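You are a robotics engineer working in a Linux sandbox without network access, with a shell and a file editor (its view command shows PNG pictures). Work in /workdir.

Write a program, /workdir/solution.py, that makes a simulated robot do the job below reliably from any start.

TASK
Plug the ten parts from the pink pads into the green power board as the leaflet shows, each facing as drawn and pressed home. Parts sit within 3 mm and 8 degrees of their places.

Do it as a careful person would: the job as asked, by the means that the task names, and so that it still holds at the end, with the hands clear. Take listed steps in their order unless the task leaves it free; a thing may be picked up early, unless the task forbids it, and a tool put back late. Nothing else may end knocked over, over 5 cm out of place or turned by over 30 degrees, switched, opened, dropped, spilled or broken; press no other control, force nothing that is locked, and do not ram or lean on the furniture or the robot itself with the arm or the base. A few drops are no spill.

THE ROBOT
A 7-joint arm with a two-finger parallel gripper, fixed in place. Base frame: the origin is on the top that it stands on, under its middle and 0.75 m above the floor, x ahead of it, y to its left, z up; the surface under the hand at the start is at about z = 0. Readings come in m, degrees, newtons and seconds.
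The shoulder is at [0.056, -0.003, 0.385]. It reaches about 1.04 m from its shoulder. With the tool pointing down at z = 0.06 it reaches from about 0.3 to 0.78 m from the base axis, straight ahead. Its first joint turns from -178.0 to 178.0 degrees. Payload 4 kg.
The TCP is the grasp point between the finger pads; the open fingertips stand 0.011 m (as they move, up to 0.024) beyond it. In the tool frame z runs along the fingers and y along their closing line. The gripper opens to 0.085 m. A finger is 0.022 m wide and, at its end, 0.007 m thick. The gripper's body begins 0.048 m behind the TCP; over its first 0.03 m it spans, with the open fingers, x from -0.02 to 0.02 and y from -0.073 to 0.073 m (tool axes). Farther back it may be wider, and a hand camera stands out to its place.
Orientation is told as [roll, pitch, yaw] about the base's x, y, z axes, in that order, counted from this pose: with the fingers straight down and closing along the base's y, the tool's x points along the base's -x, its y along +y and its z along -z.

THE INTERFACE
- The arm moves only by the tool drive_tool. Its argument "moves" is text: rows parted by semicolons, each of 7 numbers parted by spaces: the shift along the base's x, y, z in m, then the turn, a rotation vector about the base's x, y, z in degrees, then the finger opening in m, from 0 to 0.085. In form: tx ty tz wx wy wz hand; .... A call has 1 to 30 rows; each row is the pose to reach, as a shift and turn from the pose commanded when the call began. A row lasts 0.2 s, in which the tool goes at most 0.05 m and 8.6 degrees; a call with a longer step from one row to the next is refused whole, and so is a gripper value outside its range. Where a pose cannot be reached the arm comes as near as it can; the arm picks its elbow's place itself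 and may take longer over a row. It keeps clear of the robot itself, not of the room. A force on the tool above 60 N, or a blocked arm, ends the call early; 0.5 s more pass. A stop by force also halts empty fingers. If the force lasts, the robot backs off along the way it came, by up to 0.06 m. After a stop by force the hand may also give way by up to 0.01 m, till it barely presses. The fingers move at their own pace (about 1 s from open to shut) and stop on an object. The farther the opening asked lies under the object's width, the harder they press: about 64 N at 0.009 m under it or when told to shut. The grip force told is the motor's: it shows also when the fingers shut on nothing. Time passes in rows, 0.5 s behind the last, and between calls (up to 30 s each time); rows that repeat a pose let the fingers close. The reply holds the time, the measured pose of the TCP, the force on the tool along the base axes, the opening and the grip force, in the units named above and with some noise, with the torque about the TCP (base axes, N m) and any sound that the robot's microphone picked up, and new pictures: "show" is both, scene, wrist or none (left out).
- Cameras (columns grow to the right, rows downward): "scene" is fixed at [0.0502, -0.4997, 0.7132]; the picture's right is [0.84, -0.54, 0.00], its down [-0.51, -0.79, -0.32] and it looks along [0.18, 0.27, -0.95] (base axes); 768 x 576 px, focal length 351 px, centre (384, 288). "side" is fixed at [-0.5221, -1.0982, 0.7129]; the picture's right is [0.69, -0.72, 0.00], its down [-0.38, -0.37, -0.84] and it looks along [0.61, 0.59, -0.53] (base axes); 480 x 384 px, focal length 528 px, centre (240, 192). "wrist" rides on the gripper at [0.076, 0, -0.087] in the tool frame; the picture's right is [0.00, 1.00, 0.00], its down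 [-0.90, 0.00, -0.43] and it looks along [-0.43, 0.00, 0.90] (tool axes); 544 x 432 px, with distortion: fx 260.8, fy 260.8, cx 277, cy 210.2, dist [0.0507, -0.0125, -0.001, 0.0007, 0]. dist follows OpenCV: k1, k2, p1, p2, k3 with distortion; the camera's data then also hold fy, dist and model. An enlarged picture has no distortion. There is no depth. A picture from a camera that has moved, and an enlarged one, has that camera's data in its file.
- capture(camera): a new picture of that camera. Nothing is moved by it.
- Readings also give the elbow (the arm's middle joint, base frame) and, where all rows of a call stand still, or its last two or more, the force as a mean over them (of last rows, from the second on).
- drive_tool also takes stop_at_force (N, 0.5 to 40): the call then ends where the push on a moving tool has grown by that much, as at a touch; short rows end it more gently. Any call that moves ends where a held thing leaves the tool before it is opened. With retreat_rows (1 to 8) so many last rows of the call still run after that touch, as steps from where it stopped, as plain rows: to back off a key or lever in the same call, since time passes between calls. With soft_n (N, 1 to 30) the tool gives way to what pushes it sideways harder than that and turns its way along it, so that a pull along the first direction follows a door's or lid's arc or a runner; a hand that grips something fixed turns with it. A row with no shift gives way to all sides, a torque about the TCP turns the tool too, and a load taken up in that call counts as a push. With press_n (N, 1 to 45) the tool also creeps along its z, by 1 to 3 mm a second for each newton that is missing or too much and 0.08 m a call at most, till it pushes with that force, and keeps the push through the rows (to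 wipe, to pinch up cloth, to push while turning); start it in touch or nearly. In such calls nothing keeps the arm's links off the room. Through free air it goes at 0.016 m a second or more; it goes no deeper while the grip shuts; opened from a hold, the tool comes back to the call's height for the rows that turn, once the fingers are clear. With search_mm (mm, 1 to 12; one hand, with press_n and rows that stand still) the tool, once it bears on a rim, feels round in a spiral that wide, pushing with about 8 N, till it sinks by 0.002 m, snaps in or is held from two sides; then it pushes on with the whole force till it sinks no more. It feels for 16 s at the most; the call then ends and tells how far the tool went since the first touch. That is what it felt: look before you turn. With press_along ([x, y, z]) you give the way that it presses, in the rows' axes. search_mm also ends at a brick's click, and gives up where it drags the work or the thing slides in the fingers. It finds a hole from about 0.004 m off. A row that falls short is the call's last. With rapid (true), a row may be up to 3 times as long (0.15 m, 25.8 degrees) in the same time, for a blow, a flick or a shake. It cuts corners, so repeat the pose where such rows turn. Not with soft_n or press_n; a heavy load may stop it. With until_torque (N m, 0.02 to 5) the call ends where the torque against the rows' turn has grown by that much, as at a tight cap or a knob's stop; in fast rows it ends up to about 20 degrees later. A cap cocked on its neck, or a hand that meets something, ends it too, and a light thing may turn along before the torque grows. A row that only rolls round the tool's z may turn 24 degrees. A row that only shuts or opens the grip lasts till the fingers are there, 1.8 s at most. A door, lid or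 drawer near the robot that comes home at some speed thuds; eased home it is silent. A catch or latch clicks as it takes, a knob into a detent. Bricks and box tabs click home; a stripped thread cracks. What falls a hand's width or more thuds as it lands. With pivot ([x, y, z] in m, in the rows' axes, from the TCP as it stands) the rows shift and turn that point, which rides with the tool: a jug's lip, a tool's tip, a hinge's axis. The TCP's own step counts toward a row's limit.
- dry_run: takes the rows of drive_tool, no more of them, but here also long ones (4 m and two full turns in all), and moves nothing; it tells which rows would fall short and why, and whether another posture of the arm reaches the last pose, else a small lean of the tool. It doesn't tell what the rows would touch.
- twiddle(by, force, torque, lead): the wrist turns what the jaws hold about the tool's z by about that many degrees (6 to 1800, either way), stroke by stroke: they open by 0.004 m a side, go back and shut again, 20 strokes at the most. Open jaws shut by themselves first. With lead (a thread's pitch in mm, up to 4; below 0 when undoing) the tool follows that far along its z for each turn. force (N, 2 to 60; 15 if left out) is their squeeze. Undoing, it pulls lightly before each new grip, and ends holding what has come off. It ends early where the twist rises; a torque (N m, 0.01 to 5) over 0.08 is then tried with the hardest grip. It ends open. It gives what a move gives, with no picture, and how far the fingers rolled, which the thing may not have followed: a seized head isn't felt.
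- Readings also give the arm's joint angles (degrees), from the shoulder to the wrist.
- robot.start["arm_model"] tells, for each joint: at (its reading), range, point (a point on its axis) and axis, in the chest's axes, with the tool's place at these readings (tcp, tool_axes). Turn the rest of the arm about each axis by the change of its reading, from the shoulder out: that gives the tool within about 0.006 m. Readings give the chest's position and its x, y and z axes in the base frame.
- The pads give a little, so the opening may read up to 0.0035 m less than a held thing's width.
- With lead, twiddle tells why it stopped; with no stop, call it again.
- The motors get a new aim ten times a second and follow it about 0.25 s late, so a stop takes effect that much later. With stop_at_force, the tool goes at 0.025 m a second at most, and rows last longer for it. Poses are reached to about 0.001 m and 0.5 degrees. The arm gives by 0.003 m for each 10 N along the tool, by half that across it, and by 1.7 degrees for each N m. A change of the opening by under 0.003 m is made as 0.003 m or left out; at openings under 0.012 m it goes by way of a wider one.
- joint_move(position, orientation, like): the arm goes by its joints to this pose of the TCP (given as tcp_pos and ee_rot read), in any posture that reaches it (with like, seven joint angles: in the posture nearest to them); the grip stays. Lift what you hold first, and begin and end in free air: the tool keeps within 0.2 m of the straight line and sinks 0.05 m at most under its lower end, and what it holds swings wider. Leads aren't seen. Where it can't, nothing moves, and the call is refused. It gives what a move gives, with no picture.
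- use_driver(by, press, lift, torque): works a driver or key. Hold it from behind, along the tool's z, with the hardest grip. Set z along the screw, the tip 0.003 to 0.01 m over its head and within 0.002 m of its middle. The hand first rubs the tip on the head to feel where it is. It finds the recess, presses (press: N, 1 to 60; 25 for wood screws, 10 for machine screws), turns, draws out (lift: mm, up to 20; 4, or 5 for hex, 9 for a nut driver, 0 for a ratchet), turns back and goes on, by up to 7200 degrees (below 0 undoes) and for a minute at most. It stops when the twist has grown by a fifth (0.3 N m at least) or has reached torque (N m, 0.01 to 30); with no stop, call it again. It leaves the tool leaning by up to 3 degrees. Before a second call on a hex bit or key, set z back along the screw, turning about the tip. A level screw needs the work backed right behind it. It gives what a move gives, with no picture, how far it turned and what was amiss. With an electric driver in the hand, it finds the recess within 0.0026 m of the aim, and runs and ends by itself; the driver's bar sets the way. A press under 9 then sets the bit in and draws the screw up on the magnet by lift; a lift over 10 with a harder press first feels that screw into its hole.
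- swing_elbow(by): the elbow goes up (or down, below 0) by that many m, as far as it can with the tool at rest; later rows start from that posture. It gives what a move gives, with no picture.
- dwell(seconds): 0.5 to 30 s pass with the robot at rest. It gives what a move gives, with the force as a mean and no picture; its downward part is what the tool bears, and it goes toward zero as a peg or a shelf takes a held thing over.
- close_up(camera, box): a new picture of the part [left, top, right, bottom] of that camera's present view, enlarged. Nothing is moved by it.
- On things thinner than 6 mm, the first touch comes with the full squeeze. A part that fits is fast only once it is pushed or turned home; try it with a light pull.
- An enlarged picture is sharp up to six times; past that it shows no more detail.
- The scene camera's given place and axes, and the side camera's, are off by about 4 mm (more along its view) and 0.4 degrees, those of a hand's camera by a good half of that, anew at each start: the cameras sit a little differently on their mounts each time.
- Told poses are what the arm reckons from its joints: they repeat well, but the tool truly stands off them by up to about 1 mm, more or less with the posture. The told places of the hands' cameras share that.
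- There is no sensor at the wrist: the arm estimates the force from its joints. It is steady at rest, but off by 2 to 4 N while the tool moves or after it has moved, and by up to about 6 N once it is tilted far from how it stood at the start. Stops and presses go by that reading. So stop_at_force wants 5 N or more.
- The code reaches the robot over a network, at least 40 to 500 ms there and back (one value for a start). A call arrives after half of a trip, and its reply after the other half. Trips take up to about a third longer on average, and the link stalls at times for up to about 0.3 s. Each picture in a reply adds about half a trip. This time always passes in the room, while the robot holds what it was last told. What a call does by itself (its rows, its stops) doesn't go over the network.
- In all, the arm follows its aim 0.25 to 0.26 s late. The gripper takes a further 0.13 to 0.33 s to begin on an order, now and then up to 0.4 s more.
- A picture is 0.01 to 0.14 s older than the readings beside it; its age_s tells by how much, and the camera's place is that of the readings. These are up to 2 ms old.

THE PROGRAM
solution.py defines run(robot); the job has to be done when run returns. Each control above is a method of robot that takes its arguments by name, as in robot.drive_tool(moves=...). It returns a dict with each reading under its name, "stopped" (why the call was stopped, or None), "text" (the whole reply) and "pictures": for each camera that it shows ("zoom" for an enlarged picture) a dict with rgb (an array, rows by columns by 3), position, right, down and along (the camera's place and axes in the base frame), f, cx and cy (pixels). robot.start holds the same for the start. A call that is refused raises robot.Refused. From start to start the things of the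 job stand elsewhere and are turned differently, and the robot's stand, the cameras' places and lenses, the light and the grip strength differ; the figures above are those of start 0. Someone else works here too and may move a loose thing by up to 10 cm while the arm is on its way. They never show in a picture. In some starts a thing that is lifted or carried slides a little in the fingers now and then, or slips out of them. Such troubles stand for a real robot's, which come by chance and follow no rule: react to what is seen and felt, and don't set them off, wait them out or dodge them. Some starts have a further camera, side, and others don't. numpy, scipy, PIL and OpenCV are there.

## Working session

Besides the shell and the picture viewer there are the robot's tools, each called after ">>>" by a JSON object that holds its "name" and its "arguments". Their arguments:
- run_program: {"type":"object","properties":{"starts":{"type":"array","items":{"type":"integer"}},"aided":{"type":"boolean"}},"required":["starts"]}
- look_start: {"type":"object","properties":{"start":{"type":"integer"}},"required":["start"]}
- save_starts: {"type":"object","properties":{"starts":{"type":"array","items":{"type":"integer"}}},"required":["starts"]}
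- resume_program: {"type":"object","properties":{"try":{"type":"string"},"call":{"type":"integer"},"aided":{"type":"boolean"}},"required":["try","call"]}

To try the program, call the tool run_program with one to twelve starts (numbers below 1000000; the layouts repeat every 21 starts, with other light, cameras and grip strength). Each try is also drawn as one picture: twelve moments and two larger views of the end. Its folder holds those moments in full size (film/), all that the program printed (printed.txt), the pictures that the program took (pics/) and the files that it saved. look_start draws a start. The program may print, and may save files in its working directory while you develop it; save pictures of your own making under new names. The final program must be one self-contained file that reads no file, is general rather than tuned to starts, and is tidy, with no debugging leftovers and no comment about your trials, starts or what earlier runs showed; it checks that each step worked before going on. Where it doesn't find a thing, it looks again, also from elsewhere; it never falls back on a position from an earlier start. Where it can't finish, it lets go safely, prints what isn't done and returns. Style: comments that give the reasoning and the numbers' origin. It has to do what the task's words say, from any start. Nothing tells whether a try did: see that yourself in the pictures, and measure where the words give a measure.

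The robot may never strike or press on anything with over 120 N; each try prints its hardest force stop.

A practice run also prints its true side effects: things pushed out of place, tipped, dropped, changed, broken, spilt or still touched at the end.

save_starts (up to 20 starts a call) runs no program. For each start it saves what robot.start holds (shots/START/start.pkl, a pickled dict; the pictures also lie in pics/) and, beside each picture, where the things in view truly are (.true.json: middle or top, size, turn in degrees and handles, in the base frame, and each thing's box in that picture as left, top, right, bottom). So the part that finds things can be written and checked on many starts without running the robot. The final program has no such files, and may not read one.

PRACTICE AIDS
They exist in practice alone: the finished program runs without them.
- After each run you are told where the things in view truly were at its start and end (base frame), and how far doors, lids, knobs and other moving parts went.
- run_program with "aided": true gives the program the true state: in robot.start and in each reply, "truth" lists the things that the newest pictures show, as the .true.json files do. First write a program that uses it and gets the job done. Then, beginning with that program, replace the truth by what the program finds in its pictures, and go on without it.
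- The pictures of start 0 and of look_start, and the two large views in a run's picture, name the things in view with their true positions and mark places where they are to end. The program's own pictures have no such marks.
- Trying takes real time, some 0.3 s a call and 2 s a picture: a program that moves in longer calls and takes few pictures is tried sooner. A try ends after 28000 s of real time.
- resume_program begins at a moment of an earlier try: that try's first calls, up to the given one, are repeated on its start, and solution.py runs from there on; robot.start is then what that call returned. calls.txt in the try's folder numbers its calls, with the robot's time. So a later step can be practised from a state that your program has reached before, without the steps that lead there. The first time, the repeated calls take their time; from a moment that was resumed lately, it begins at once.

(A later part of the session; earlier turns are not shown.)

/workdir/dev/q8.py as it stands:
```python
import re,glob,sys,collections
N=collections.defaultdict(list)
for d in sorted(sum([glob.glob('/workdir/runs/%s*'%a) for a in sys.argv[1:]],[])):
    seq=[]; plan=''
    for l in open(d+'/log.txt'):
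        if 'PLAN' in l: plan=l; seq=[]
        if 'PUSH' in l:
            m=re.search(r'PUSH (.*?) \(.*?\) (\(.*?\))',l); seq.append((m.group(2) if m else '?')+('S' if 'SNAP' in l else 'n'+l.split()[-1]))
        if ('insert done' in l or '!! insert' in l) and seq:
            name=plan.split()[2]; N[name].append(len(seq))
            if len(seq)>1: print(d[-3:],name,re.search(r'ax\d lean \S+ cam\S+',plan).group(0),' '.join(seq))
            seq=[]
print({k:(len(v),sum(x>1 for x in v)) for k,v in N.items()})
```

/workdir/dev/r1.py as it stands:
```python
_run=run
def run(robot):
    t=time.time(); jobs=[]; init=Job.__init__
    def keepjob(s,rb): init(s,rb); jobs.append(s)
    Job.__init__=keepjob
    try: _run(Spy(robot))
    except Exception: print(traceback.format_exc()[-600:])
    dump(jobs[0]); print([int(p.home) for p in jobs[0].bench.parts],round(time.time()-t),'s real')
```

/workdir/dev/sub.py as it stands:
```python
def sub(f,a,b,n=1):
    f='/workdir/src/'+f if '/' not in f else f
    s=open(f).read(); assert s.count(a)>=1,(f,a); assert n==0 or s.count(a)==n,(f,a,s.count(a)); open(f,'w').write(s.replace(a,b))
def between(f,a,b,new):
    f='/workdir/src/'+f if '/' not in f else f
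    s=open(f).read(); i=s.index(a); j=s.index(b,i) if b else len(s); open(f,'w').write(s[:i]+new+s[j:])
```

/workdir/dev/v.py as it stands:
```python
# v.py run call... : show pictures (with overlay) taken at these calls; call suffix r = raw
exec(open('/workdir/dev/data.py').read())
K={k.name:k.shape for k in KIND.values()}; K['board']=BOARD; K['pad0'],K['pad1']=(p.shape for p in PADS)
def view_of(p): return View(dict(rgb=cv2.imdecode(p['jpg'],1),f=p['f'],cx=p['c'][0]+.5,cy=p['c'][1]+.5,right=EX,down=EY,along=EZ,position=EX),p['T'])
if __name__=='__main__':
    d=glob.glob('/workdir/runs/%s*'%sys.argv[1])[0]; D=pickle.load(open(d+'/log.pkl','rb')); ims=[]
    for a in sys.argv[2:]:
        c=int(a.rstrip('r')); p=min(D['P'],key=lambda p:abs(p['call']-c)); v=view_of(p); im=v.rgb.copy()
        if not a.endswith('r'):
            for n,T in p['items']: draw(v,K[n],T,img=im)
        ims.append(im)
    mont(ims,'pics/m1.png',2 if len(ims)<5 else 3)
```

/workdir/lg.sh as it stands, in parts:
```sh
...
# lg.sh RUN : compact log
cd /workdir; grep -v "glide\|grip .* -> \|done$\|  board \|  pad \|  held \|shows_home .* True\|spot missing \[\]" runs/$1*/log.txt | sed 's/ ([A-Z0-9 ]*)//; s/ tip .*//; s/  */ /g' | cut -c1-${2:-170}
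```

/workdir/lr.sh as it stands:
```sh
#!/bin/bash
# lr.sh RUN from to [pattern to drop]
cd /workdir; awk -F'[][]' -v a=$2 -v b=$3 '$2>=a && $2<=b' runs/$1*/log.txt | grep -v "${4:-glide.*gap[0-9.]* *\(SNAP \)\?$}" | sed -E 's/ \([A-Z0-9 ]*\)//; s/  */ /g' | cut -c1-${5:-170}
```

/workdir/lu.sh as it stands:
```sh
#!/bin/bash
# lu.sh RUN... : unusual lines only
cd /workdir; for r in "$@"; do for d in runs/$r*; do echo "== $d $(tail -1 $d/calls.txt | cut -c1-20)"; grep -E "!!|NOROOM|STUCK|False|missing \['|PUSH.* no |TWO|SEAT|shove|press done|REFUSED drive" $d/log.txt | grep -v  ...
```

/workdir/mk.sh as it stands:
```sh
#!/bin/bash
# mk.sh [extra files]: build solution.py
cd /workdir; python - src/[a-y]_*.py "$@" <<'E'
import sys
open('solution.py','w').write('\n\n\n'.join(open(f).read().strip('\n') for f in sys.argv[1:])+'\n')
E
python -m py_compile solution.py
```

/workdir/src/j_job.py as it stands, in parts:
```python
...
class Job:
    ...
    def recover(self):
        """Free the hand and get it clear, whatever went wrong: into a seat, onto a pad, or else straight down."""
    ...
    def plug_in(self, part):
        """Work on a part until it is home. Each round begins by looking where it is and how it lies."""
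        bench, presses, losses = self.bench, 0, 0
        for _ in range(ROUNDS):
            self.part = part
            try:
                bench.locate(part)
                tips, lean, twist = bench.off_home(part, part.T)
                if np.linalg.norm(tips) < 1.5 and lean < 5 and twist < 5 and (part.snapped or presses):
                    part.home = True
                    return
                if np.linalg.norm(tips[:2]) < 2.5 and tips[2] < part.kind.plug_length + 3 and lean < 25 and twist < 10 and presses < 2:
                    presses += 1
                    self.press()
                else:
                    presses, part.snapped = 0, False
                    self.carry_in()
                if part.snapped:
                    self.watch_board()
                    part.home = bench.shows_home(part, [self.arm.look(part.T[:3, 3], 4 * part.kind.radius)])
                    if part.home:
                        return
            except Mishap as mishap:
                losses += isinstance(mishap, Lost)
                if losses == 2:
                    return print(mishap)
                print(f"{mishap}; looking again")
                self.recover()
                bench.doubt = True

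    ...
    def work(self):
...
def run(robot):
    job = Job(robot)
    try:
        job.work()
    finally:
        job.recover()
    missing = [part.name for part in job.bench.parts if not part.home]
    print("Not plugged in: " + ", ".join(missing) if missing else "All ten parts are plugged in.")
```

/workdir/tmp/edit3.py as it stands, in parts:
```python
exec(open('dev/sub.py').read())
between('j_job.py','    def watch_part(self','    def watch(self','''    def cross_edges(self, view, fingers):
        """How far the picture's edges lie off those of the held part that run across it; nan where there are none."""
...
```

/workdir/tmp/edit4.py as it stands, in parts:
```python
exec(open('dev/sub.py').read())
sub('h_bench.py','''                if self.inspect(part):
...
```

View /workdir/pics/m1.png

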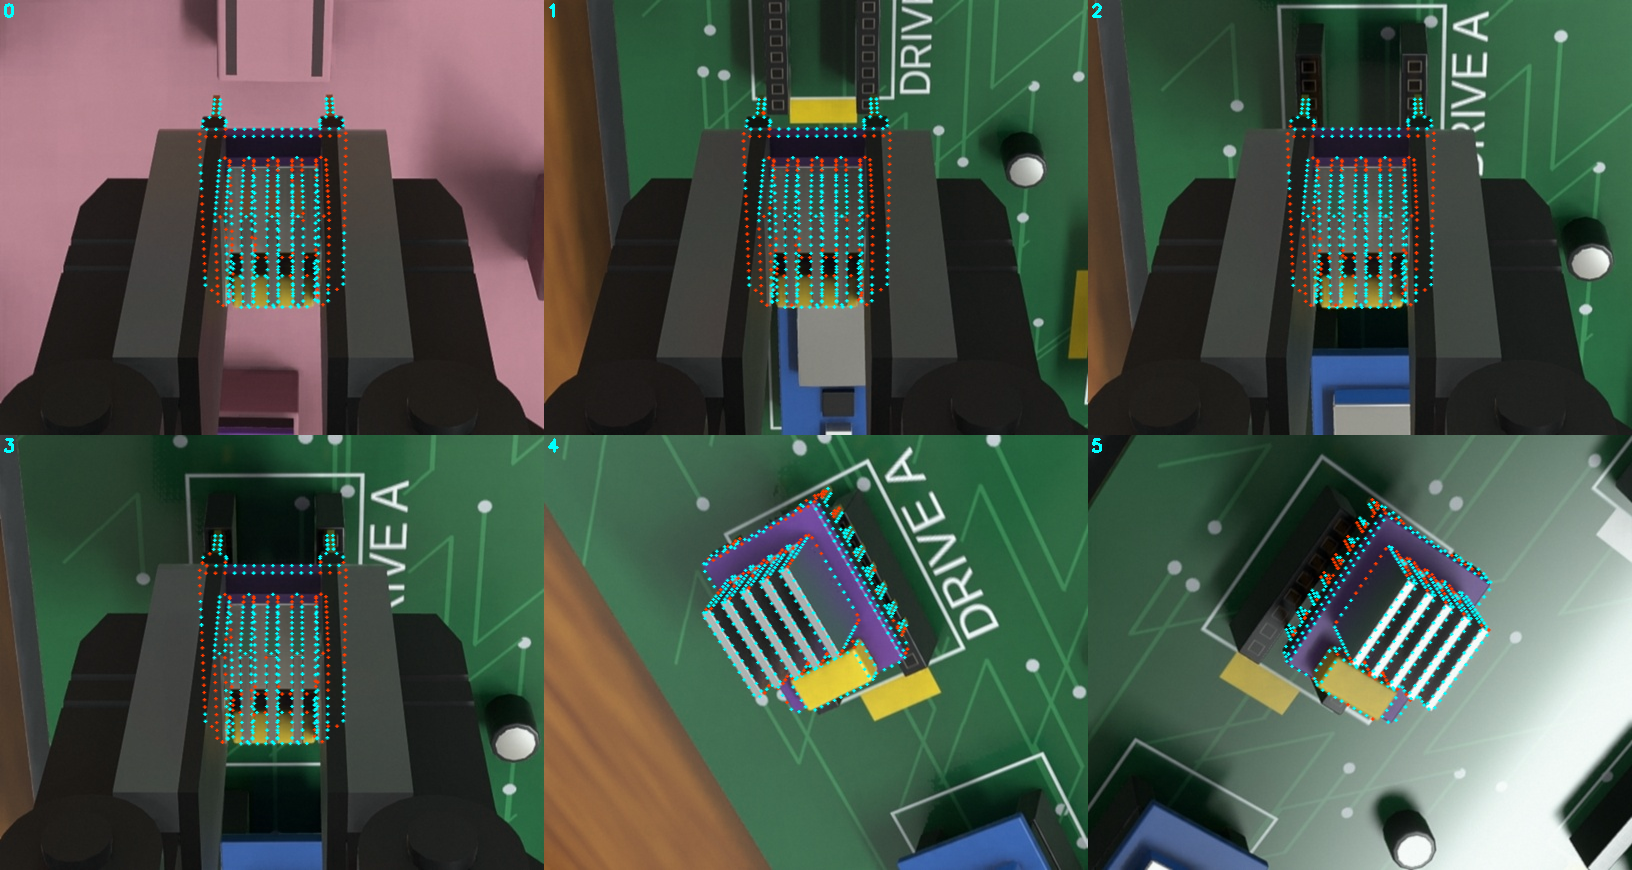

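```bash
cd /workdir && cat > dev/e1.py <<'E'
exec(open('dev/sub.py').read())
sub('j_job.py','''            except Mishap as mishap:
                losses +=''','''            except (Mishap, ValueError, cv2.error) as mishap:  # the last two come from pictures that show nothing of use
                losses +=''')
between('j_job.py','''    try:
        job.work()''','''    missing =''','''    try:
        job.work()
    except Exception as error:  # whatever it is, the hand still has to let go
        print(f"Stopped by {error!r}")
    job.recover()
''')
E
python dev/e1.py; rm -rf keep/src_051; cp -r src keep/src_051; ./mk.sh dev/hook.py dev/r1.py && python -c "import solution"
```

```text
(no output)
```

>>> {"name": "run_program", "arguments": {"starts": [273,274,275,276,278,279,280,291,293,282]}}

```text
start 273: the program ran to its end; ended at 1129 s after 661 calls; force stops 0; side effects: none; picture: runs/051_start273/film.png
truly, at the start (base frame, m): power board middle [0.026, -0.425, 0.016], turned -94.0 degrees; controller module middle [0.083, -0.174, 0.018], turned -93.0 degrees; display module middle [0.075, -0.248, 0.018], turned -3.0 degrees; driver module middle [0.029, -0.162, 0.022], turned -3.0 degrees; driver module middle [0.019, -0.245, 0.022], turned -93.0 degrees; radio module middle [-0.028, -0.201, 0.03], turned -93.0 degrees; relay middle [0.04, -0.597, 0.025], turned -4.0 degrees; relay middle [0.091, -0.685, 0.025], turned -4.0 degrees; red blade fuse middle [0.037, -0.681, 0.02], turned -94.0 degrees; blue blade fuse middle [0.125, -0.659, 0.008], turned 47.0 degrees; terminal plug middle [0.027, -0.63, 0.013], turned -9.0 degrees
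truly, at the end (base frame, m): power board middle [0.026, -0.426, 0.016], turned -94.0 degrees; controller module middle [0.06, -0.365, 0.032], turned -93.0 degrees; display module middle [0.002, -0.362, 0.032], turned -94.0 degrees; driver module middle [-0.002, -0.416, 0.035], turned -94.0 degrees; driver module middle [0.058, -0.42, 0.035], turned -94.0 degrees; radio module middle [0.066, -0.462, 0.044], turned -94.0 degrees; relay middle [-0.016, -0.457, 0.039], turned -94.0 degrees; relay middle [0.026, -0.46, 0.039], turned -94.0 degrees; red blade fuse middle [0.063, -0.506, 0.034], turned -93.0 degrees; blue blade fuse middle [0.025, -0.504, 0.034], turned 88.0 degrees; terminal plug middle [-0.019, -0.501, 0.035], turned -94.0 degrees; pin header offcut middle [0.176, -0.361, 0.001], turned -110.0 degrees; lamp circuit board middle [0.225, -0.42, 0.011], turned -99.0 degrees; solder reel middle [0.215, -0.325, 0.011], turned -90.0 degrees; pin header offcut middle [0.273, -0.481, 0.001], turned -60.0 degrees; pliers middle [0.208, -0.583, 0.008], turned -73.0 degrees
truly, parts that move: brass wool slides from 0 (shut) to 12 (open) mm: -0 at the start, -0 to -0 on the way, -0 at the end
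All ten parts are plugged in.
[1, 1, 1, 1, 1, 1, 1, 1, 1, 1] 1562 s real

start 274: the program ran to its end; ended at 1360 s after 688 calls; force stops 0; side effects: none; picture: runs/051_start274/film.png
truly, at the start (base frame, m): power board middle [0.34, -0.269, 0.016], turned -45.0 degrees; controller module middle [0.197, -0.06, 0.018], turned -45.0 degrees; display module middle [0.288, -0.119, 0.012], turned -156.0 degrees; driver module middle [0.153, -0.092, 0.022], turned 45.0 degrees; driver module middle [0.209, -0.186, 0.014], turned -94.0 degrees; radio module middle [0.144, -0.16, 0.03], turned -45.0 degrees; relay middle [0.581, -0.383, 0.01], turned 32.0 degrees; relay middle [0.553, -0.418, 0.025], turned 45.0 degrees; red blade fuse middle [0.515, -0.457, 0.02], turned -45.0 degrees; blue blade fuse middle [0.416, -0.37, 0.002], turned 54.0 degrees; terminal plug middle [0.47, -0.532, 0.01], turned 1.0 degrees; pliers middle [0.559, -0.265, 0.008], turned -28.0 degrees; lamp circuit board middle [0.456, -0.138, 0.011], turned -54.0 degrees; pin header offcut middle [0.534, -0.147, 0.001], turned -15.0 degrees; pin header offcut middle [0.533, -0.123, 0.001], turned 55.0 degrees; brass wool middle [0.509, -0.042, 0.022], slid to -0.0 (shut 0.0, open 0.012)
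truly, at the end (base frame, m): power board middle [0.34, -0.269, 0.016], turned -45.0 degrees; controller module middle [0.317, -0.204, 0.032], turned -45.0 degrees; display module middle [0.277, -0.245, 0.032], turned -45.0 degrees; driver module middle [0.357, -0.241, 0.035], turned -45.0 degrees; driver module middle [0.315, -0.283, 0.035], turned -45.0 degrees; radio module middle [0.394, -0.263, 0.044], turned -45.0 degrees; relay middle [0.365, -0.292, 0.039], turned -45.0 degrees; relay middle [0.336, -0.321, 0.039], turned -45.0 degrees; red blade fuse middle [0.425, -0.295, 0.034], turned -45.0 degrees; blue blade fuse middle [0.398, -0.321, 0.034], turned 135.0 degrees; terminal plug middle [0.367, -0.353, 0.035], turned -45.0 degrees; pin header offcut middle [0.38, -0.13, 0.001], turned -65.0 degrees; relay pad middle [0.488, -0.424, 0.009], turned -45.0 degrees; module pad middle [0.184, -0.12, 0.011], turned -45.0 degrees; lamp circuit board middle [0.456, -0.138, 0.011], turned -54.0 degrees; solder reel middle [0.382, -0.078, 0.011], turned -45.0 degrees
truly, parts that move: brass wool slides from 0 (shut) to 12 (open) mm: -0 at the start, -0 to -0 on the way, -0 at the end; fume extractor switch turns from -10 (shut) to 10 (open) degrees: -10 at the start, -10 to -10 on the way, -10 at the end
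All ten parts are plugged in.
[1, 1, 1, 1, 1, 1, 1, 1, 1, 1] 1697 s real

start 275: the program ran to its end; ended at 1436 s after 978 calls; force stops 0; side effects: none; picture: runs/051_start275/film.png
truly, at the start (base frame, m): power board middle [0.042, -0.427, 0.016], turned -92.0 degrees; controller module middle [0.097, -0.186, 0.018], turned -92.0 degrees; display module middle [0.09, -0.26, 0.018], turned -2.0 degrees; driver module middle [0.043, -0.175, 0.022], turned -2.0 degrees; driver module middle [0.035, -0.259, 0.022], turned -92.0 degrees; radio module middle [-0.013, -0.215, 0.03], turned -92.0 degrees; relay middle [0.043, -0.567, 0.013], turned 135.0 degrees; relay middle [0.106, -0.689, 0.025], turned -1.0 degrees; red blade fuse middle [0.052, -0.688, 0.02], turned -91.0 degrees; blue blade fuse middle [0.109, -0.579, 0.008], turned -1.0 degrees; terminal plug middle [0.004, -0.733, 0.009], turned 124.0 degrees; module pad middle [0.044, -0.217, 0.011], turned -92.0 degrees; relay pad middle [0.057, -0.646, 0.009], turned -91.0 degrees
truly, at the end (base frame, m): power board middle [0.044, -0.429, 0.016], turned -92.0 degrees; controller module middle [0.076, -0.368, 0.032], turned -92.0 degrees; display module middle [0.018, -0.366, 0.032], turned -92.0 degrees; driver module middle [0.076, -0.423, 0.035], turned -92.0 degrees; driver module middle [0.016, -0.42, 0.035], turned -92.0 degrees; radio module middle [0.085, -0.465, 0.045], turned -92.0 degrees; relay middle [0.002, -0.462, 0.039], turned -92.0 degrees; relay middle [0.044, -0.463, 0.039], turned -93.0 degrees; red blade fuse middle [0.083, -0.509, 0.034], turned 88.0 degrees; blue blade fuse middle [0.045, -0.508, 0.034], turned 88.0 degrees; terminal plug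 middle [0.001, -0.506, 0.035], turned -92.0 degrees; lamp circuit board middle [0.225, -0.42, 0.011], turned -99.0 degrees; pliers middle [0.208, -0.583, 0.008], turned -73.0 degrees; solder reel middle [0.215, -0.325, 0.011], turned -90.0 degrees; brass wool middle [0.33, -0.39, 0.022], slid to -0.0 (shut 0.0, open 0.012); brass tip cleaner middle [0.33, -0.39, 0.015], turned -90.0 degrees
truly, parts that move: brass wool slides from 0 (shut) to 12 (open) mm: -0 at the start, -0 to -0 on the way, -0 at the end
the pins of the terminal plug (POWER) do not find their holes; looking again
All ten parts are plugged in.
[1, 1, 1, 1, 1, 1, 1, 1, 1, 1] 2045 s real

start 276: the program ran to its end; ended at 1991 s after 1124 calls; force stops 0; side effects: none; picture: runs/051_start276/film.png
truly, at the start (base frame, m): power board middle [0.057, -0.43, 0.016], turned -99.0 degrees; controller module middle [0.099, -0.184, 0.018], turned -96.0 degrees; display module middle [0.121, -0.279, 0.01], turned 94.0 degrees; driver module middle [0.046, -0.17, 0.022], turned -6.0 degrees; driver module middle [0.031, -0.253, 0.022], turned -96.0 degrees; radio module middle [-0.013, -0.206, 0.03], turned -96.0 degrees; relay middle [0.032, -0.578, 0.014], turned -12.0 degrees; relay middle [0.095, -0.687, 0.025], turned 0.0 degrees; red blade fuse middle [0.041, -0.687, 0.02], turned -90.0 degrees; blue blade fuse middle [0.129, -0.685, 0.007], turned 47.0 degrees; terminal plug middle [-0.009, -0.684, 0.013], turned 105.0 degrees; relay pad middle [0.045, -0.645, 0.009], turned -90.0 degrees; pliers middle [0.208, -0.583, 0.008], turned -73.0 degrees; lamp circuit board middle [0.225, -0.42, 0.011], turned -99.0 degrees; pin header offcut middle [0.176, -0.361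, 0.001], turned -110.0 degrees; pin header offcut middle [0.273, -0.481, 0.001], turned -60.0 degrees
truly, at the end (base frame, m): power board middle [0.056, -0.433, 0.016], turned -99.0 degrees; controller module middle [0.095, -0.376, 0.032], turned -99.0 degrees; display module middle [0.037, -0.368, 0.032], turned -99.0 degrees; driver module middle [0.029, -0.421, 0.035], turned -99.0 degrees; driver module middle [0.089, -0.431, 0.035], turned -99.0 degrees; radio module middle [0.093, -0.474, 0.044], turned -99.0 degrees; relay middle [0.011, -0.461, 0.04], turned -99.0 degrees; relay middle [0.053, -0.467, 0.039], turned -99.0 degrees; red blade fuse middle [0.086, -0.517, 0.034], turned 81.0 degrees; blue blade fuse middle [0.048, -0.511, 0.034], turned 81.0 degrees; terminal plug middle [0.005, -0.505, 0.035], turned -98.0 degrees; pin header offcut middle [0.176, -0.361, 0.001], turned -110.0 degrees; solder reel middle [0.215, -0.325, 0.011], turned -90.0 degrees; lamp circuit board middle [0.225, -0.42, 0.011], turned -99.0 degrees; pin header offcut middle [0.273, -0.481, 0.001], turned -60.0 degrees; pin header offcut middle [0.29, -0.464, 0.001], turned 10.0 degrees
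truly, parts that move: brass wool slides from 0 (shut) to 12 (open) mm: -0 at the start, -0 to -0 on the way, -0 at the end
the part slipped out of the fingers; looking again
the pins of the relay (RELAY 2) do not find their holes; looking again
All ten parts are plugged in.
[1, 1, 1, 1, 1, 1, 1, 1, 1, 1] 2648 s real

start 278: the program ran to its end; ended at 1240 s after 757 calls; force stops 0; side effects: none; picture: runs/051_start278/film.png
truly, at the start (base frame, m): power board middle [0.07, -0.418, 0.016], turned -91.0 degrees; controller module middle [0.099, -0.175, 0.018], turned -93.0 degrees; display module middle [0.09, -0.249, 0.018], turned -3.0 degrees; driver module middle [0.045, -0.162, 0.022], turned -3.0 degrees; driver module middle [0.034, -0.246, 0.022], turned -93.0 degrees; radio module middle [-0.012, -0.201, 0.03], turned -93.0 degrees; relay middle [-0.001, -0.66, 0.014], turned -131.0 degrees; relay middle [0.103, -0.668, 0.025], turned 0.0 degrees; red blade fuse middle [0.049, -0.668, 0.02], turned -90.0 degrees; blue blade fuse middle [0.065, -0.7, 0.008], turned 73.0 degrees; terminal plug middle [0.01, -0.564, 0.013], turned 86.0 degrees; pliers middle [0.208, -0.583, 0.008], turned -73.0 degrees; lamp circuit board middle [0.225, -0.42, 0.011], turned -99.0 degrees; pin header offcut middle [0.176, -0.361, 0.001], turned -110.0 degrees; relay pad middle [0.053, -0.626, 0.009], turned -90.0 degrees; solder reel middle [0.215, -0.325, 0.011], turned -90.0 degrees
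truly, at the end (base frame, m): power board middle [0.07, -0.42, 0.016], turned -91.0 degrees; controller module middle [0.101, -0.358, 0.032], turned -91.0 degrees; display module middle [0.043, -0.358, 0.032], turned -91.0 degrees; driver module middle [0.042, -0.412, 0.035], turned -91.0 degrees; driver module middle [0.102, -0.413, 0.035], turned -91.0 degrees; radio module middle [0.112, -0.455, 0.044], turned -91.0 degrees; relay middle [0.03, -0.453, 0.039], turned -92.0 degrees; relay middle [0.072, -0.454, 0.039], turned -91.0 degrees; red blade fuse middle [0.111, -0.499, 0.034], turned 89.0 degrees; blue blade fuse middle [0.073, -0.498, 0.034], turned 89.0 degrees; terminal plug middle [0.029, -0.497, 0.035], turned -91.0 degrees; lamp circuit board middle [0.225, -0.42, 0.011], turned -99.0 degrees; solder reel middle [0.215, -0.325, 0.011], turned -90.0 degrees; pliers middle [0.208, -0.583, 0.008], turned -73.0 degrees; brass wool middle [0.33, -0.39, 0.022], slid to -0.0 (shut 0.0, open 0.012); brass tip cleaner middle [0.33, -0.39, 0.015], turned -90.0 degrees
truly, parts that move: brass wool slides from 0 (shut) to 12 (open) mm: -0 at the start, -0 to -0 on the way, -0 at the end
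All ten parts are plugged in.
[1, 1, 1, 1, 1, 1, 1, 1, 1, 1] 1710 s real

start 279: the program ran to its end; ended at 2139 s after 1101 calls; force stops 0; side effects: none; picture: runs/051_start279/film.png
truly, at the start (base frame, m): power board middle [0.05, -0.43, 0.016], turned -90.0 degrees; controller module middle [0.081, -0.174, 0.018], turned -87.0 degrees; display module middle [0.119, -0.264, 0.01], turned -106.0 degrees; driver module middle [0.026, -0.168, 0.022], turned 3.0 degrees; driver module middle [0.025, -0.252, 0.022], turned -87.0 degrees; radio module middle [-0.026, -0.213, 0.03], turned -87.0 degrees; relay middle [0.037, -0.571, 0.014], turned -5.0 degrees; relay middle [0.095, -0.687, 0.025], turned 0.0 degrees; red blade fuse middle [0.041, -0.687, 0.02], turned -90.0 degrees; blue blade fuse middle [0.15, -0.714, 0.002], turned -74.0 degrees; terminal plug middle [0.037, -0.732, 0.007], turned 179.0 degrees; relay pad middle [0.045, -0.645, 0.009], turned -90.0 degrees; module pad middle [0.031, -0.21, 0.011], turned -87.0 degrees; pliers middle [0.208, -0.583, 0.008], turned -73.0 degrees; lamp circuit board middle [0.225, -0.42, 0.011], turned -99.0 degrees; solder reel middle [0.215, -0.325, 0.011], turned -90.0 degrees
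truly, at the end (base frame, m): power board middle [0.05, -0.431, 0.016], turned -90.0 degrees; controller module middle [0.08, -0.368, 0.032], turned -90.0 degrees; display module middle [0.022, -0.369, 0.032], turned -90.0 degrees; driver module middle [0.022, -0.423, 0.035], turned -90.0 degrees; driver module middle [0.082, -0.423, 0.035], turned -90.0 degrees; radio module middle [0.092, -0.465, 0.044], turned -90.0 degrees; relay middle [0.01, -0.465, 0.039], turned -91.0 degrees; relay middle [0.052, -0.465, 0.039], turned -90.0 degrees; red blade fuse middle [0.092, -0.509, 0.034], turned 90.0 degrees; blue blade fuse middle [0.054, -0.509, 0.034], turned 90.0 degrees; terminal plug middle [0.01, -0.509, 0.035], turned -91.0 degrees; pin header offcut middle [0.176, -0.361, 0.001], turned -110.0 degrees; lamp circuit board middle [0.225, -0.42, 0.011], turned -99.0 degrees; module pad middle [0.031, -0.21, 0.011], turned -87.0 degrees; solder reel middle [0.215, -0.325, 0.011], turned -90.0 degrees; pliers middle [0.208, -0.583, 0.008], turned -73.0 degrees
truly, parts that move: brass wool slides from 0 (shut) to 12 (open) mm: -0 at the start, -0 to -0 on the way, -0 at the end
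the part slipped out of the fingers; looking again
the part slipped out of the fingers; looking again
the driver (DRIVE B) is no longer in the fingers; looking again
the part slipped out of the fingers; looking again
All ten parts are plugged in.
[1, 1, 1, 1, 1, 1, 1, 1, 1, 1] 2838 s real

start 280: the program ran to its end; ended at 1067 s after 660 calls; force stops 0; side effects: none; picture: runs/051_start280/film.png
truly, at the start (base frame, m): power board middle [0.337, -0.287, 0.016], turned -48.0 degrees; controller module middle [0.197, -0.06, 0.018], turned -45.0 degrees; display module middle [0.25, -0.143, 0.015], turned -138.0 degrees; driver module middle [0.153, -0.092, 0.022], turned 45.0 degrees; driver module middle [0.284, -0.111, 0.014], turned 46.0 degrees; radio module middle [0.144, -0.16, 0.03], turned -45.0 degrees; relay middle [0.534, -0.341, 0.011], turned 94.0 degrees; relay middle [0.553, -0.418, 0.025], turned 45.0 degrees; red blade fuse middle [0.515, -0.457, 0.02], turned -45.0 degrees; blue blade fuse middle [0.612, -0.427, 0.002], turned -57.0 degrees; terminal plug middle [0.424, -0.455, 0.013], turned 164.0 degrees; relay pad middle [0.488, -0.424, 0.009], turned -45.0 degrees; pliers middle [0.559, -0.265, 0.008], turned -28.0 degrees; lamp circuit board middle [0.456, -0.138, 0.011], turned -54.0 degrees; pin header offcut middle [0.534, -0.147, 0.001], turned -15.0 degrees; pin header offcut middle [0.38, -0.13, 0.001], turned -65.0 degrees
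truly, at the end (base frame, m): power board middle [0.337, -0.287, 0.016], turned -48.0 degrees; controller module middle [0.317, -0.221, 0.032], turned -47.0 degrees; display module middle [0.275, -0.261, 0.032], turned -47.0 degrees; driver module middle [0.356, -0.26, 0.035], turned -47.0 degrees; driver module middle [0.311, -0.301, 0.035], turned -47.0 degrees; radio module middle [0.392, -0.284, 0.044], turned -48.0 degrees; relay middle [0.362, -0.311, 0.039], turned -47.0 degrees; relay middle [0.331, -0.34, 0.039], turned -48.0 degrees; red blade fuse middle [0.421, -0.317, 0.034], turned -47.0 degrees; blue blade fuse middle [0.393, -0.342, 0.034], turned 132.0 degrees; terminal plug middle [0.361, -0.372, 0.035], turned -47.0 degrees; lamp circuit board middle [0.456, -0.138, 0.011], turned -54.0 degrees; pliers middle [0.559, -0.265, 0.008], turned -28.0 degrees; relay pad middle [0.488, -0.425, 0.009], turned -45.0 degrees; solder reel middle [0.382, -0.078, 0.011], turned -45.0 degrees; module pad middle [0.184, -0.119, 0.011], turned -44.0 degrees
truly, parts that move: brass wool slides from 0 (shut) to 12 (open) mm: -0 at the start, -0 to -0 on the way, -0 at the end
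All ten parts are plugged in.
[1, 1, 1, 1, 1, 1, 1, 1, 1, 1] 1376 s real

start 291: the program ran to its end; ended at 1047 s after 668 calls; force stops 0; side effects: none; picture: runs/051_start291/film.png
truly, at the start (base frame, m): power board middle [0.032, -0.408, 0.016], turned -177.0 degrees; controller module middle [0.1, -0.19, 0.018], turned -92.0 degrees; display module middle [0.093, -0.265, 0.018], turned -2.0 degrees; driver module middle [0.046, -0.179, 0.022], turned -2.0 degrees; driver module middle [0.037, -0.263, 0.022], turned -92.0 degrees; radio module middle [-0.01, -0.219, 0.03], turned -92.0 degrees; relay middle [0.07, -0.557, 0.009], turned -179.0 degrees; relay middle [0.112, -0.686, 0.025], turned -2.0 degrees; red blade fuse middle [0.058, -0.684, 0.02], turned -92.0 degrees; blue blade fuse middle [0.003, -0.673, 0.008], turned -50.0 degrees; terminal plug middle [0.009, -0.707, 0.013], turned 169.0 degrees; relay pad middle [0.064, -0.642, 0.009], turned -92.0 degrees; module pad middle [0.047, -0.221, 0.011], turned -92.0 degrees; pin header offcut middle [0.176, -0.361, 0.001], turned -110.0 degrees; pliers middle [0.208, -0.583, 0.008], turned -73.0 degrees; lamp circuit board middle [0.225, -0.42, 0.011], turned -99.0 degrees
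truly, at the end (base frame, m): power board middle [0.032, -0.408, 0.016], turned -177.0 degrees; controller module middle [0.097, -0.435, 0.032], turned -177.0 degrees; display module middle [0.093, -0.377, 0.032], turned -177.0 degrees; driver module middle [0.038, -0.38, 0.035], turned -177.0 degrees; driver module middle [0.042, -0.44, 0.035], turned -177.0 degrees; radio module middle [0.001, -0.453, 0.045], turned -177.0 degrees; relay middle [-0.004, -0.37, 0.039], turned -177.0 degrees; relay middle [-0.001, -0.412, 0.039], turned -177.0 degrees; red blade fuse middle [-0.043, -0.455, 0.034], turned -177.0 degrees; blue blade fuse middle [-0.045, -0.417, 0.034], turned 3.0 degrees; terminal plug middle [-0.048, -0.373, 0.035], turned -177.0 degrees; pin header offcut middle [0.176, -0.361, 0.001], turned -110.0 degrees; relay pad middle [0.064, -0.642, 0.009], turned -92.0 degrees; module pad middle [0.047, -0.221, 0.011], turned -92.0 degrees; lamp circuit board middle [0.225, -0.42, 0.011], turned -99.0 degrees; pliers middle [0.208, -0.583, 0.008], turned -73.0 degrees
truly, parts that move: brass wool slides from 0 (shut) to 12 (open) mm: -0 at the start, -0 to -0 on the way, -0 at the end
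All ten parts are plugged in.
[1, 1, 1, 1, 1, 1, 1, 1, 1, 1] 1322 s real

start 293: the program ran to its end; ended at 1110 s after 710 calls; force stops 0; side effects: none; picture: runs/051_start293/film.png
truly, at the start (base frame, m): power board middle [0.036, -0.422, 0.016], turned -93.0 degrees; controller module middle [0.11, -0.164, 0.018], turned -87.0 degrees; display module middle [0.11, -0.239, 0.018], turned 3.0 degrees; driver module middle [0.055, -0.158, 0.022], turned 3.0 degrees; driver module middle [0.054, -0.242, 0.022], turned -87.0 degrees; radio module middle [0.003, -0.203, 0.03], turned -87.0 degrees; relay middle [0.041, -0.576, 0.014], turned 127.0 degrees; relay middle [0.102, -0.676, 0.025], turned 5.0 degrees; red blade fuse middle [0.048, -0.681, 0.02], turned -85.0 degrees; blue blade fuse middle [0.119, -0.706, 0.008], turned 89.0 degrees; terminal plug middle [0.077, -0.565, 0.013], turned 46.0 degrees; relay pad middle [0.048, -0.639, 0.009], turned -85.0 degrees; module pad middle [0.06, -0.2, 0.011], turned -87.0 degrees
truly, at the end (base frame, m): power board middle [0.036, -0.423, 0.016], turned -93.0 degrees; controller module middle [0.07, -0.362, 0.032], turned -93.0 degrees; display module middle [0.012, -0.359, 0.032], turned -94.0 degrees; driver module middle [0.009, -0.413, 0.035], turned -93.0 degrees; driver module middle [0.069, -0.417, 0.035], turned -93.0 degrees; radio module middle [0.077, -0.459, 0.044], turned -93.0 degrees; relay middle [0.036, -0.457, 0.039], turned -94.0 degrees; relay middle [-0.006, -0.454, 0.039], turned -94.0 degrees; red blade fuse middle [0.074, -0.503, 0.034], turned -93.0 degrees; blue blade fuse middle [0.036, -0.501, 0.034], turned 87.0 degrees; terminal plug middle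 [-0.008, -0.498, 0.035], turned -93.0 degrees; pin header offcut middle [0.176, -0.361, 0.001], turned -110.0 degrees; lamp circuit board middle [0.225, -0.42, 0.011], turned -99.0 degrees; solder reel middle [0.215, -0.325, 0.011], turned -90.0 degrees; pin header offcut middle [0.273, -0.481, 0.001], turned -60.0 degrees; brass wool middle [0.33, -0.39, 0.022], slid to -0.0 (shut 0.0, open 0.012)
truly, parts that move: brass wool slides from 0 (shut) to 12 (open) mm: -0 at the start, -0 to -0 on the way, -0 at the end; caster ball turns from 0 (shut) to 360 (open) degrees: 0 at the start, 0 to 0 on the way, 0 at the end
All ten parts are plugged in.
[1, 1, 1, 1, 1, 1, 1, 1, 1, 1] 1615 s real

start 282: the program ran to its end; ended at 1122 s after 661 calls; force stops 0; side effects: none; picture: runs/051_start282/film.png
truly, at the start (base frame, m): power board middle [0.066, -0.431, 0.016], turned -92.0 degrees; controller module middle [0.088, -0.17, 0.018], turned -85.0 degrees; display module middle [0.113, -0.275, 0.012], turned 127.0 degrees; driver module middle [0.033, -0.165, 0.022], turned 5.0 degrees; driver module middle [0.035, -0.25, 0.022], turned -85.0 degrees; radio module middle [-0.018, -0.213, 0.03], turned -85.0 degrees; relay middle [0.068, -0.601, 0.014], turned 0.0 degrees; relay middle [0.095, -0.687, 0.025], turned 0.0 degrees; red blade fuse middle [0.041, -0.687, 0.02], turned -90.0 degrees; blue blade fuse middle [0.105, -0.572, 0.008], turned 24.0 degrees; terminal plug middle [-0.014, -0.597, 0.013], turned 144.0 degrees; lamp circuit board middle [0.225, -0.42, 0.011], turned -99.0 degrees; pin header offcut middle [0.176, -0.361, 0.001], turned -110.0 degrees; solder reel middle [0.215, -0.325, 0.011], turned -90.0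 degrees; pliers middle [0.208, -0.583, 0.008], turned -73.0 degrees; pin header offcut middle [0.273, -0.481, 0.001], turned -60.0 degrees
truly, at the end (base frame, m): power board middle [0.066, -0.431, 0.016], turned -92.0 degrees; controller module middle [0.098, -0.37, 0.032], turned -92.0 degrees; display module middle [0.04, -0.368, 0.032], turned -92.0 degrees; driver module middle [0.098, -0.425, 0.035], turned -92.0 degrees; driver module middle [0.038, -0.422, 0.035], turned -92.0 degrees; radio module middle [0.107, -0.466, 0.044], turned -92.0 degrees; relay middle [0.066, -0.465, 0.039], turned -93.0 degrees; relay middle [0.024, -0.464, 0.039], turned -92.0 degrees; red blade fuse middle [0.105, -0.511, 0.034], turned 88.0 degrees; blue blade fuse middle [0.067, -0.509, 0.034], turned 88.0 degrees; terminal plug middle [0.023, -0.508, 0.035], turned -92.0 degrees; lamp circuit board middle [0.225, -0.42, 0.011], turned -99.0 degrees; pin header offcut middle [0.176, -0.361, 0.001], turned -110.0 degrees; solder reel middle [0.215, -0.325, 0.011], turned -90.0 degrees; pin header offcut middle [0.273, -0.481, 0.001], turned -60.0 degrees; brass wool middle [0.33, -0.39, 0.022], slid to -0.0 (shut 0.0, open 0.012)
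truly, parts that move: brass wool slides from 0 (shut) to 12 (open) mm: -0 at the start, -0 to -0 on the way, -0 at the end; fume extractor switch turns from -10 (shut) to 10 (open) degrees: -10 at the start, -10 to -10 on the way, -10 at the end
All ten parts are plugged in.
[1, 1, 1, 1, 1, 1, 1, 1, 1, 1] 1624 s real
```

```bash
cd /workdir; for r in 275 291; do grep "PUSH radio\|shows_home radio" runs/051_start$r/log.txt | cut -c1-200; done; grep "PUSH relay\|shows_home relay" runs/051_start276/log.txt | sed -E 's/ \([A-Z0-9 ]*\)//' | cut -c1-170; python dev/q8.py 051; ./lu.sh 051 | grep -v "PLAN\|PUSH"
```

```text
[257]   PUSH radio (RADIO) (-0.4,-0.8)6.2@0 4.4@4 2.9@7 (0.5,-0.8)0.8@7 (0.5,-0.7)0.7@1 SNAP
[262]   shows_home radio (RADIO) True 0.75 [-0.0,-0.8,0.2,-0.3,-0.6,0.4]
[978]   shows_home radio (RADIO) True 0.59 [-0.0,-0.5,0.4,0.3,-1.2,0.7]
[266]   PUSH radio (RADIO) (0.5,-0.8)6.0@1 4.4@5 3.0@8 (0.3,-0.6)0.9@7 (0.3,-0.7)0.9@3 SNAP
[271]   shows_home radio (RADIO) True 0.73 [-0.1,0.3,-0.1,2.2,-0.1,-0.0]
[668]   shows_home radio (RADIO) True 0.60 [0.2,-0.5,0.1,-0.2,-0.5,-0.3]
[392]   PUSH relay (-0.0,-0.3)8.0@0 6.9@4 6.1@9 5.8@11 5.4@15 4.0@19 3.5@22 [1/3.5] (-0.2,-0.3)-0.2@21 (-0.1,-0.2)-0.1@2 SNAP
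[397]   shows_home relay True 0.86 [0.1,-0.0,0.0,0.3,0.0,-0.2]
[475]   PUSH relay (-0.4,0.3)7.3@-0 5.1@0 3.4@2 3.4@8 3.4@12 3.4@18 3.4@22 [0/3.4] 3.4@27 [0/3.4] 3.2@33 [1/3.2] 3.2@37 [1/3.2] 3.2@40 [1/3.2] 2.0@43 [1/2.0] 0.4@44 [1/2.
[503]   PUSH relay (0.2,0.1)7.6@-0 5.3@-0 3.1@-0 0.5@-1 0.4@4 0.5@10 0.5@14 0.5@20 [0/0.5] 0.4@24 [1/0.4] 0.6@28 [1/0.6] 0.6@35 [1/0.6] 0.5@39 [1/0.5] 0.6@43 [1/0.6] -0.2
[534]   PUSH relay (0.1,0.5)6.9@1 4.8@0 3.0@0 0.0@2 -0.5@6 -0.5@10 -0.5@14 -0.5@20 [0/-0.5] -0.4@25 [1/-0.4] -0.4@30 [0/-0.4] -0.5@36 [1/-0.5] -0.5@40 [1/-0.5] -0.5@42 [1
[562]   PUSH relay (-0.2,-0.6)7.4@1 5.1@2 3.1@2 0.3@1 -0.2@5 -0.2@10 -0.2@14 -0.2@20 [0/-0.2] -0.3@24 [1/-0.3] -0.2@29 [1/-0.2] -0.2@35 [1/-0.2] -0.2@39 [1/-0.2] -0.2@43 
[590]   PUSH relay (-0.8,0.3)7.4@2 5.4@2 2.6@1 1.6@5 1.5@9 1.6@16 1.6@20 1.5@25 [1/1.2] 1.3@30 [1/1.3] 1.2@35 [1/1.2] 1.2@39 [1/1.2] 1.2@45 [2/1.2] 0.7@48 [2/0.6] 0.5@2 n
[618]   PUSH relay (0.8,0.0)7.1@1 5.1@0 2.5@1 1.0@3 1.0@8 1.1@13 1.0@19 1.0@23 [1/1.0] 1.0@28 [1/1.0] 0.9@34 [1/0.9] 0.9@37 [1/0.9] 0.7@41 [1/0.7] 0.5@45 [1/0.5] -0.2@50 
[651]   PUSH relay (0.1,2.1)7.0@1 4.9@2 2.6@2 0.3@3 0.3@7 0.3@13 0.3@18 0.2@22 [0/0.2] 0.2@28 [1/0.2] 0.3@33 [1/0.3] 0.2@37 [1/0.2] 0.2@42 [1/0.2] 0.2@46 [1/0.2] 0.2@50 [
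[684]   PUSH relay (-0.2,-1.5)7.5@1 5.3@1 2.4@1 0.3@1 0.3@6 0.4@12 0.3@17 0.3@21 [0/0.3] 0.2@27 [1/0.2] 0.1@31 [1/0.1] -0.0@36 [1/-0.0] -0.1@42 [1/-0.1] -0.2@46 [1/-0.2] 
[795]   PUSH relay (0.4,0.0)9.3@5 9.3@9 9.2@13 9.2@0 no 13
[805]   PUSH relay (-0.0,0.3)9.5@5 9.4@10 9.4@13 9.5@1 no 13
[816]   PUSH relay (0.4,1.1)9.2@5 9.2@9 9.2@13 9.2@1 no 13
[827]   PUSH relay (0.2,-0.7)9.1@5 9.1@10 9.1@14 9.2@1 no 14
[849]   PUSH relay (-0.5,-2.0)9.7@5 9.7@8 9.5@14 9.6@1 no 14
[863]   PUSH relay (0.5,0.4)9.2@5 8.5@7 8.0@11 8.4@2 no 11
[889]   PUSH relay (0.3,2.0)8.6@3 7.6@7 7.2@10 6.7@15 6.4@18 5.2@21 [3/5.5] 5.0@24 [0/4.7] 4.4@28 [1/4.4] (0.2,2.1)1.2@28 (0.1,2.3)0.9@2 SNAP
[894]   shows_home relay True 0.71 [-0.0,0.2,0.1,-2.7,0.3,0.5]
[1123]   shows_home relay True 0.64 [0.1,0.4,-0.5,-0.1,-0.1,0.2]
[1123]   shows_home relay True 0.65 [0.1,0.3,-0.1,0.1,0.4,0.7]
275 red ax0 lean 20/20 camup (0.2,-0.1)n28 (0.5,-0.2)n36 (0.1,-1.0)n51
275 terminal ax0 lean 43/40 camup (-0.1,-1.0)n10 (-0.5,-0.4)n11 (0.4,0.4)n11 (0.2,-1.1)n12 (1.0,-0.1)n14 (0.8,2.2)n13 (0.2,-1.5)n12
275 terminal ax0 lean 50/40 camup (0.5,-0.2)n20 (0.6,-0.1)S
276 display ax0 lean 5/10 camup (0.3,-0.2)n17 (0.4,-0.1)n13 (0.5,-0.2)S
276 relay ax0 lean 45/45 camup (-0.4,0.3)n47 (0.2,0.1)n48 (0.1,0.5)n49 (-0.2,-0.6)n49 (-0.8,0.3)n48 (0.8,0.0)n50 (0.1,2.1)n50 (-0.2,-1.5)n50
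276 relay ax0 lean 45/45 camup (0.4,0.0)n13 (-0.0,0.3)n13 (0.4,1.1)n13 (0.2,-0.7)n14 (-0.5,-2.0)n14 (0.5,0.4)n11 (0.3,2.0)S
279 red ax0 lean 20/20 camup (0.1,0.1)n24 (-0.1,-0.0)S
282 blue ax0 lean 0/0 camup (-0.2,-0.1)n10 (0.2,-0.1)S
291 blue ax0 lean 0/0 camup (-0.0,0.2)n12 (-0.2,0.4)S
293 red ax0 lean 10/10 camup (0.6,-0.3)n15 (0.5,0.3)S
293 blue ax0 lean 0/0 camup (1.0,-0.1)n13 (0.2,0.2)n24 (0.2,0.1)S
{'controller': (10, 0), 'display': (10, 1), 'driver': (20, 0), 'radio': (10, 0), 'relay': (21, 2), 'red': (11, 3), 'blue': (10, 3), 'terminal': (11, 2)}
== runs/051_start273 661 1129.2 s close_u
== runs/051_start274 687 1359.7 s close_u
[36] spot missing ['blue fuse']
== runs/051_start275 978 1436.4 s close_u
[482] STUCK
[865] !! insert Mishap the pins of the terminal plug do not find their holes
== runs/051_start276 1123 1990.3 s close_
[58] !! glide Slipped the part slipped out of the fingers
[58] !! draw_out Slipped the part slipped out of the fingers
[58] !! pick Slipped the part slipped out of the fingers
[687] !! insert Mishap the pins of the relay do not find their holes
== runs/051_start278 757 1240.0 s close_u
[251] inspect radio False -0.57/0.27 [39.3,-338.2,40.4]
[504] shove done
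[634] STUCK
[663] press done
== runs/051_start279 1095 2138.7 s close_
[57] !! travel Slipped the part slipped out of the fingers
[57] !! put_down Slipped the part slipped out of the fingers
[257] !! glide Slipped the part slipped out of the fingers
[257] !! travel Slipped the part slipped out of the fingers
[257] !! insert Slipped the part slipped out of the fingers
[299] shove done
[318] shove done
[384] !! watch_part Slipped the driver is no longer in the fingers
[384] !! insert Slipped the driver is no longer in the fingers
[385] !! glide Slipped the part slipped out of the fingers
[412] spot missing ['driver']
[417] spot missing ['driver']
[435] shove done
[448] shove done
[460] shove done
[541] !! travel Slipped the part slipped out of the fingers
[541] !! insert Slipped the part slipped out of the fingers
[570] spot missing ['driver', 'relay (RELAY 2)']
== runs/051_start280 659 1066.9 s close_u
[463] shove done
== runs/051_start282 661 1121.6 s close_u
== runs/051_start291 668 1046.8 s close_u
[468] shove done
== runs/051_start293 710 1110.0 s close_u
```

```bash
cd /workdir && ./lr.sh 051_start276 398 504 "" 150 | grep -v "  board"; ./lr.sh 051_start276 687 795 "" 150 | grep -v "  board";  python dev/v.py 051_start276 $(awk -F'[][]' '$2>=430 && $2<=504 && /held/{printf "%s ",$2}' runs/051_start276/log.txt) 796
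```

```text
[402] inspect relay True 0.79/0.82 [33.4,-570.1,12.9]
[403] pad 0.79 [-0.3,-0.1,-0.8]
[403] PLAN relay at [33.4,-570.1,13.5] tilt90 TWO>90 18s w21.7 bite9.3 ax0 lean 1/1 camdn tip [0.0,-4.3,12.0]
[404] grip 27.7 -> 27.8 0N F [1.3,1.2,0.5]
[411] grip 0.0 -> 21.8 66N F [-0.7,1.1,2.4]
[413] draw_out done
[413] pick done
[415] held [-0.4,0.1,0.3] [0.2,-0.4,0.1] 0.66 grip 21.8 66N
[417] glide z33.5 aim29.5 xy [-0.3,0.2] F [0.0,1.0,2.0] gap21.8 SNAP stopped in r
[418] grip 27.7 -> 27.8 0N F [-0.1,1.0,1.5]
[420] put_down done
[425] inspect relay True 0.65/0.85 [-20.2,-598.3,14.0]
[426] pad 0.72 [-0.3,-0.3,-0.4]
[426] PLAN relay at [-20.2,-598.3,13.5] tilt90 dir 1s w21.7 bite6.6 ax0 lean 45/45 camup tip [0.0,2.3,14.3]
[427] grip 27.7 -> 27.8 0N F [2.0,0.6,-0.7]
[441] grip 0.0 -> 21.8 66N F [-2.6,2.4,0.4]
[443] draw_out done
[443] pick done
[444] held [-0.3,0.2,-0.1] [0.0,-0.6,0.2] 0.80 grip 21.8 66N
[447] board [0.3,-0.2,0.4] 0.76
[448] held [1.3,0.3,7.4] [0.0,8.4,0.3] 0.73 grip 21.8 66N
[450] board [-0.3,0.4,-0.6] 0.72
[451] held [1.3,0.3,7.4] [-0.0,8.5,0.3] 0.75 grip 21.8 66N
[475] PUSH relay (-0.4,0.3)7.3@-0 5.1@0 3.4@2 3.4@8 3.4@12 3.4@18 3.4@22 [0/3.4] 3.4@27 [0/3.4] 3.2@33 [1/3.2] 3.2@37 [1/3.2] 3.2@40 [1/3.2] 2.0@43 [1
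[476] held [2.6,0.3,6.3] [0.3,8.3,0.3] 0.58 grip 21.8 66N
[479] board [-0.0,-0.7,0.2] 0.69
[480] held [2.6,0.3,6.3] [0.2,8.5,0.3] 0.63 grip 21.8 65N
[503] PUSH relay (0.2,0.1)7.6@-0 5.3@-0 3.1@-0 0.5@-1 0.4@4 0.5@10 0.5@14 0.5@20 [0/0.5] 0.4@24 [1/0.4] 0.6@28 [1/0.6] 0.6@35 [1/0.6] 0.5@39 [1/0.5] 0
[504] held [2.7,0.4,6.3] [0.2,8.4,0.4] 0.59 grip 21.8 66N
[687] !! insert Mishap the pins of the relay do not find their holes
[692] held [2.9,0.2,6.1] [0.1,8.7,0.7] 0.60 grip 21.8 65N
[696] grip 27.7 -> 27.8 0N F [-2.5,1.6,0.8]
[698] put_down done
[700] recovered
[715] board [56.2,-432.5,22.0] -99.0
[726] spot missing []
[732] inspect relay True 0.65/0.77 [59.8,-647.0,12.2]
[733] pad 0.80 [-0.7,-0.0,-1.1]
[733] PLAN relay at [59.8,-647.0,13.5] tilt90 TWO>90 16s w32.0 bite6.1 ax2 lean 4/4 camdn tip [0.3,-3.7,8.0]
[734] grip 38.0 -> 38.5 0N F [-0.1,0.3,-1.4]
[746] grip 0.0 -> 31.8 66N F [0.0,1.3,0.7]
[748] draw_out done
[748] pick done
[753] held [0.2,-0.0,0.5] [0.0,0.3,0.1] 0.75 grip 31.8 65N
[757] glide z33.8 aim29.5 xy [-0.2,0.1] F [-1.0,3.0,2.0] gap31.8 stopped in r
[758] grip 38.0 -> 37.7 0N F [-1.0,2.5,1.5]
[760] put_down done
[765] inspect relay True 0.79/0.80 [73.6,-654.2,13.0]
[766] pad 0.76 [-0.5,-0.7,-0.9]
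[766] PLAN relay at [73.6,-654.2,13.5] tilt90 dir 1s w21.7 bite6.6 ax0 lean 45/45 camup tip [0.0,2.3,14.3]
[767] grip 27.7 -> 27.8 0N F [1.1,1.9,-0.3]
[773] grip 0.0 -> 21.8 66N F [0.9,3.0,1.0]
[775] draw_out done
[775] pick done
[776] held [-0.1,0.2,-0.3] [0.3,0.2,-0.1] 0.65 grip 21.8 66N
[783] board [0.1,-0.6,-0.1] 0.78
[784] held [0.9,0.1,0.4] [0.1,-0.1,-0.2] 0.54 grip 21.8 66N
[786] board [-0.0,0.0,0.1] 0.72
[787] held [-0.1,0.1,-0.3] [-0.3,-2.5,0.4] 0.50 grip 21.8 65N
[795] PUSH relay (0.4,0.0)9.3@5 9.3@9 9.2@13 9.2@0 no 13
```

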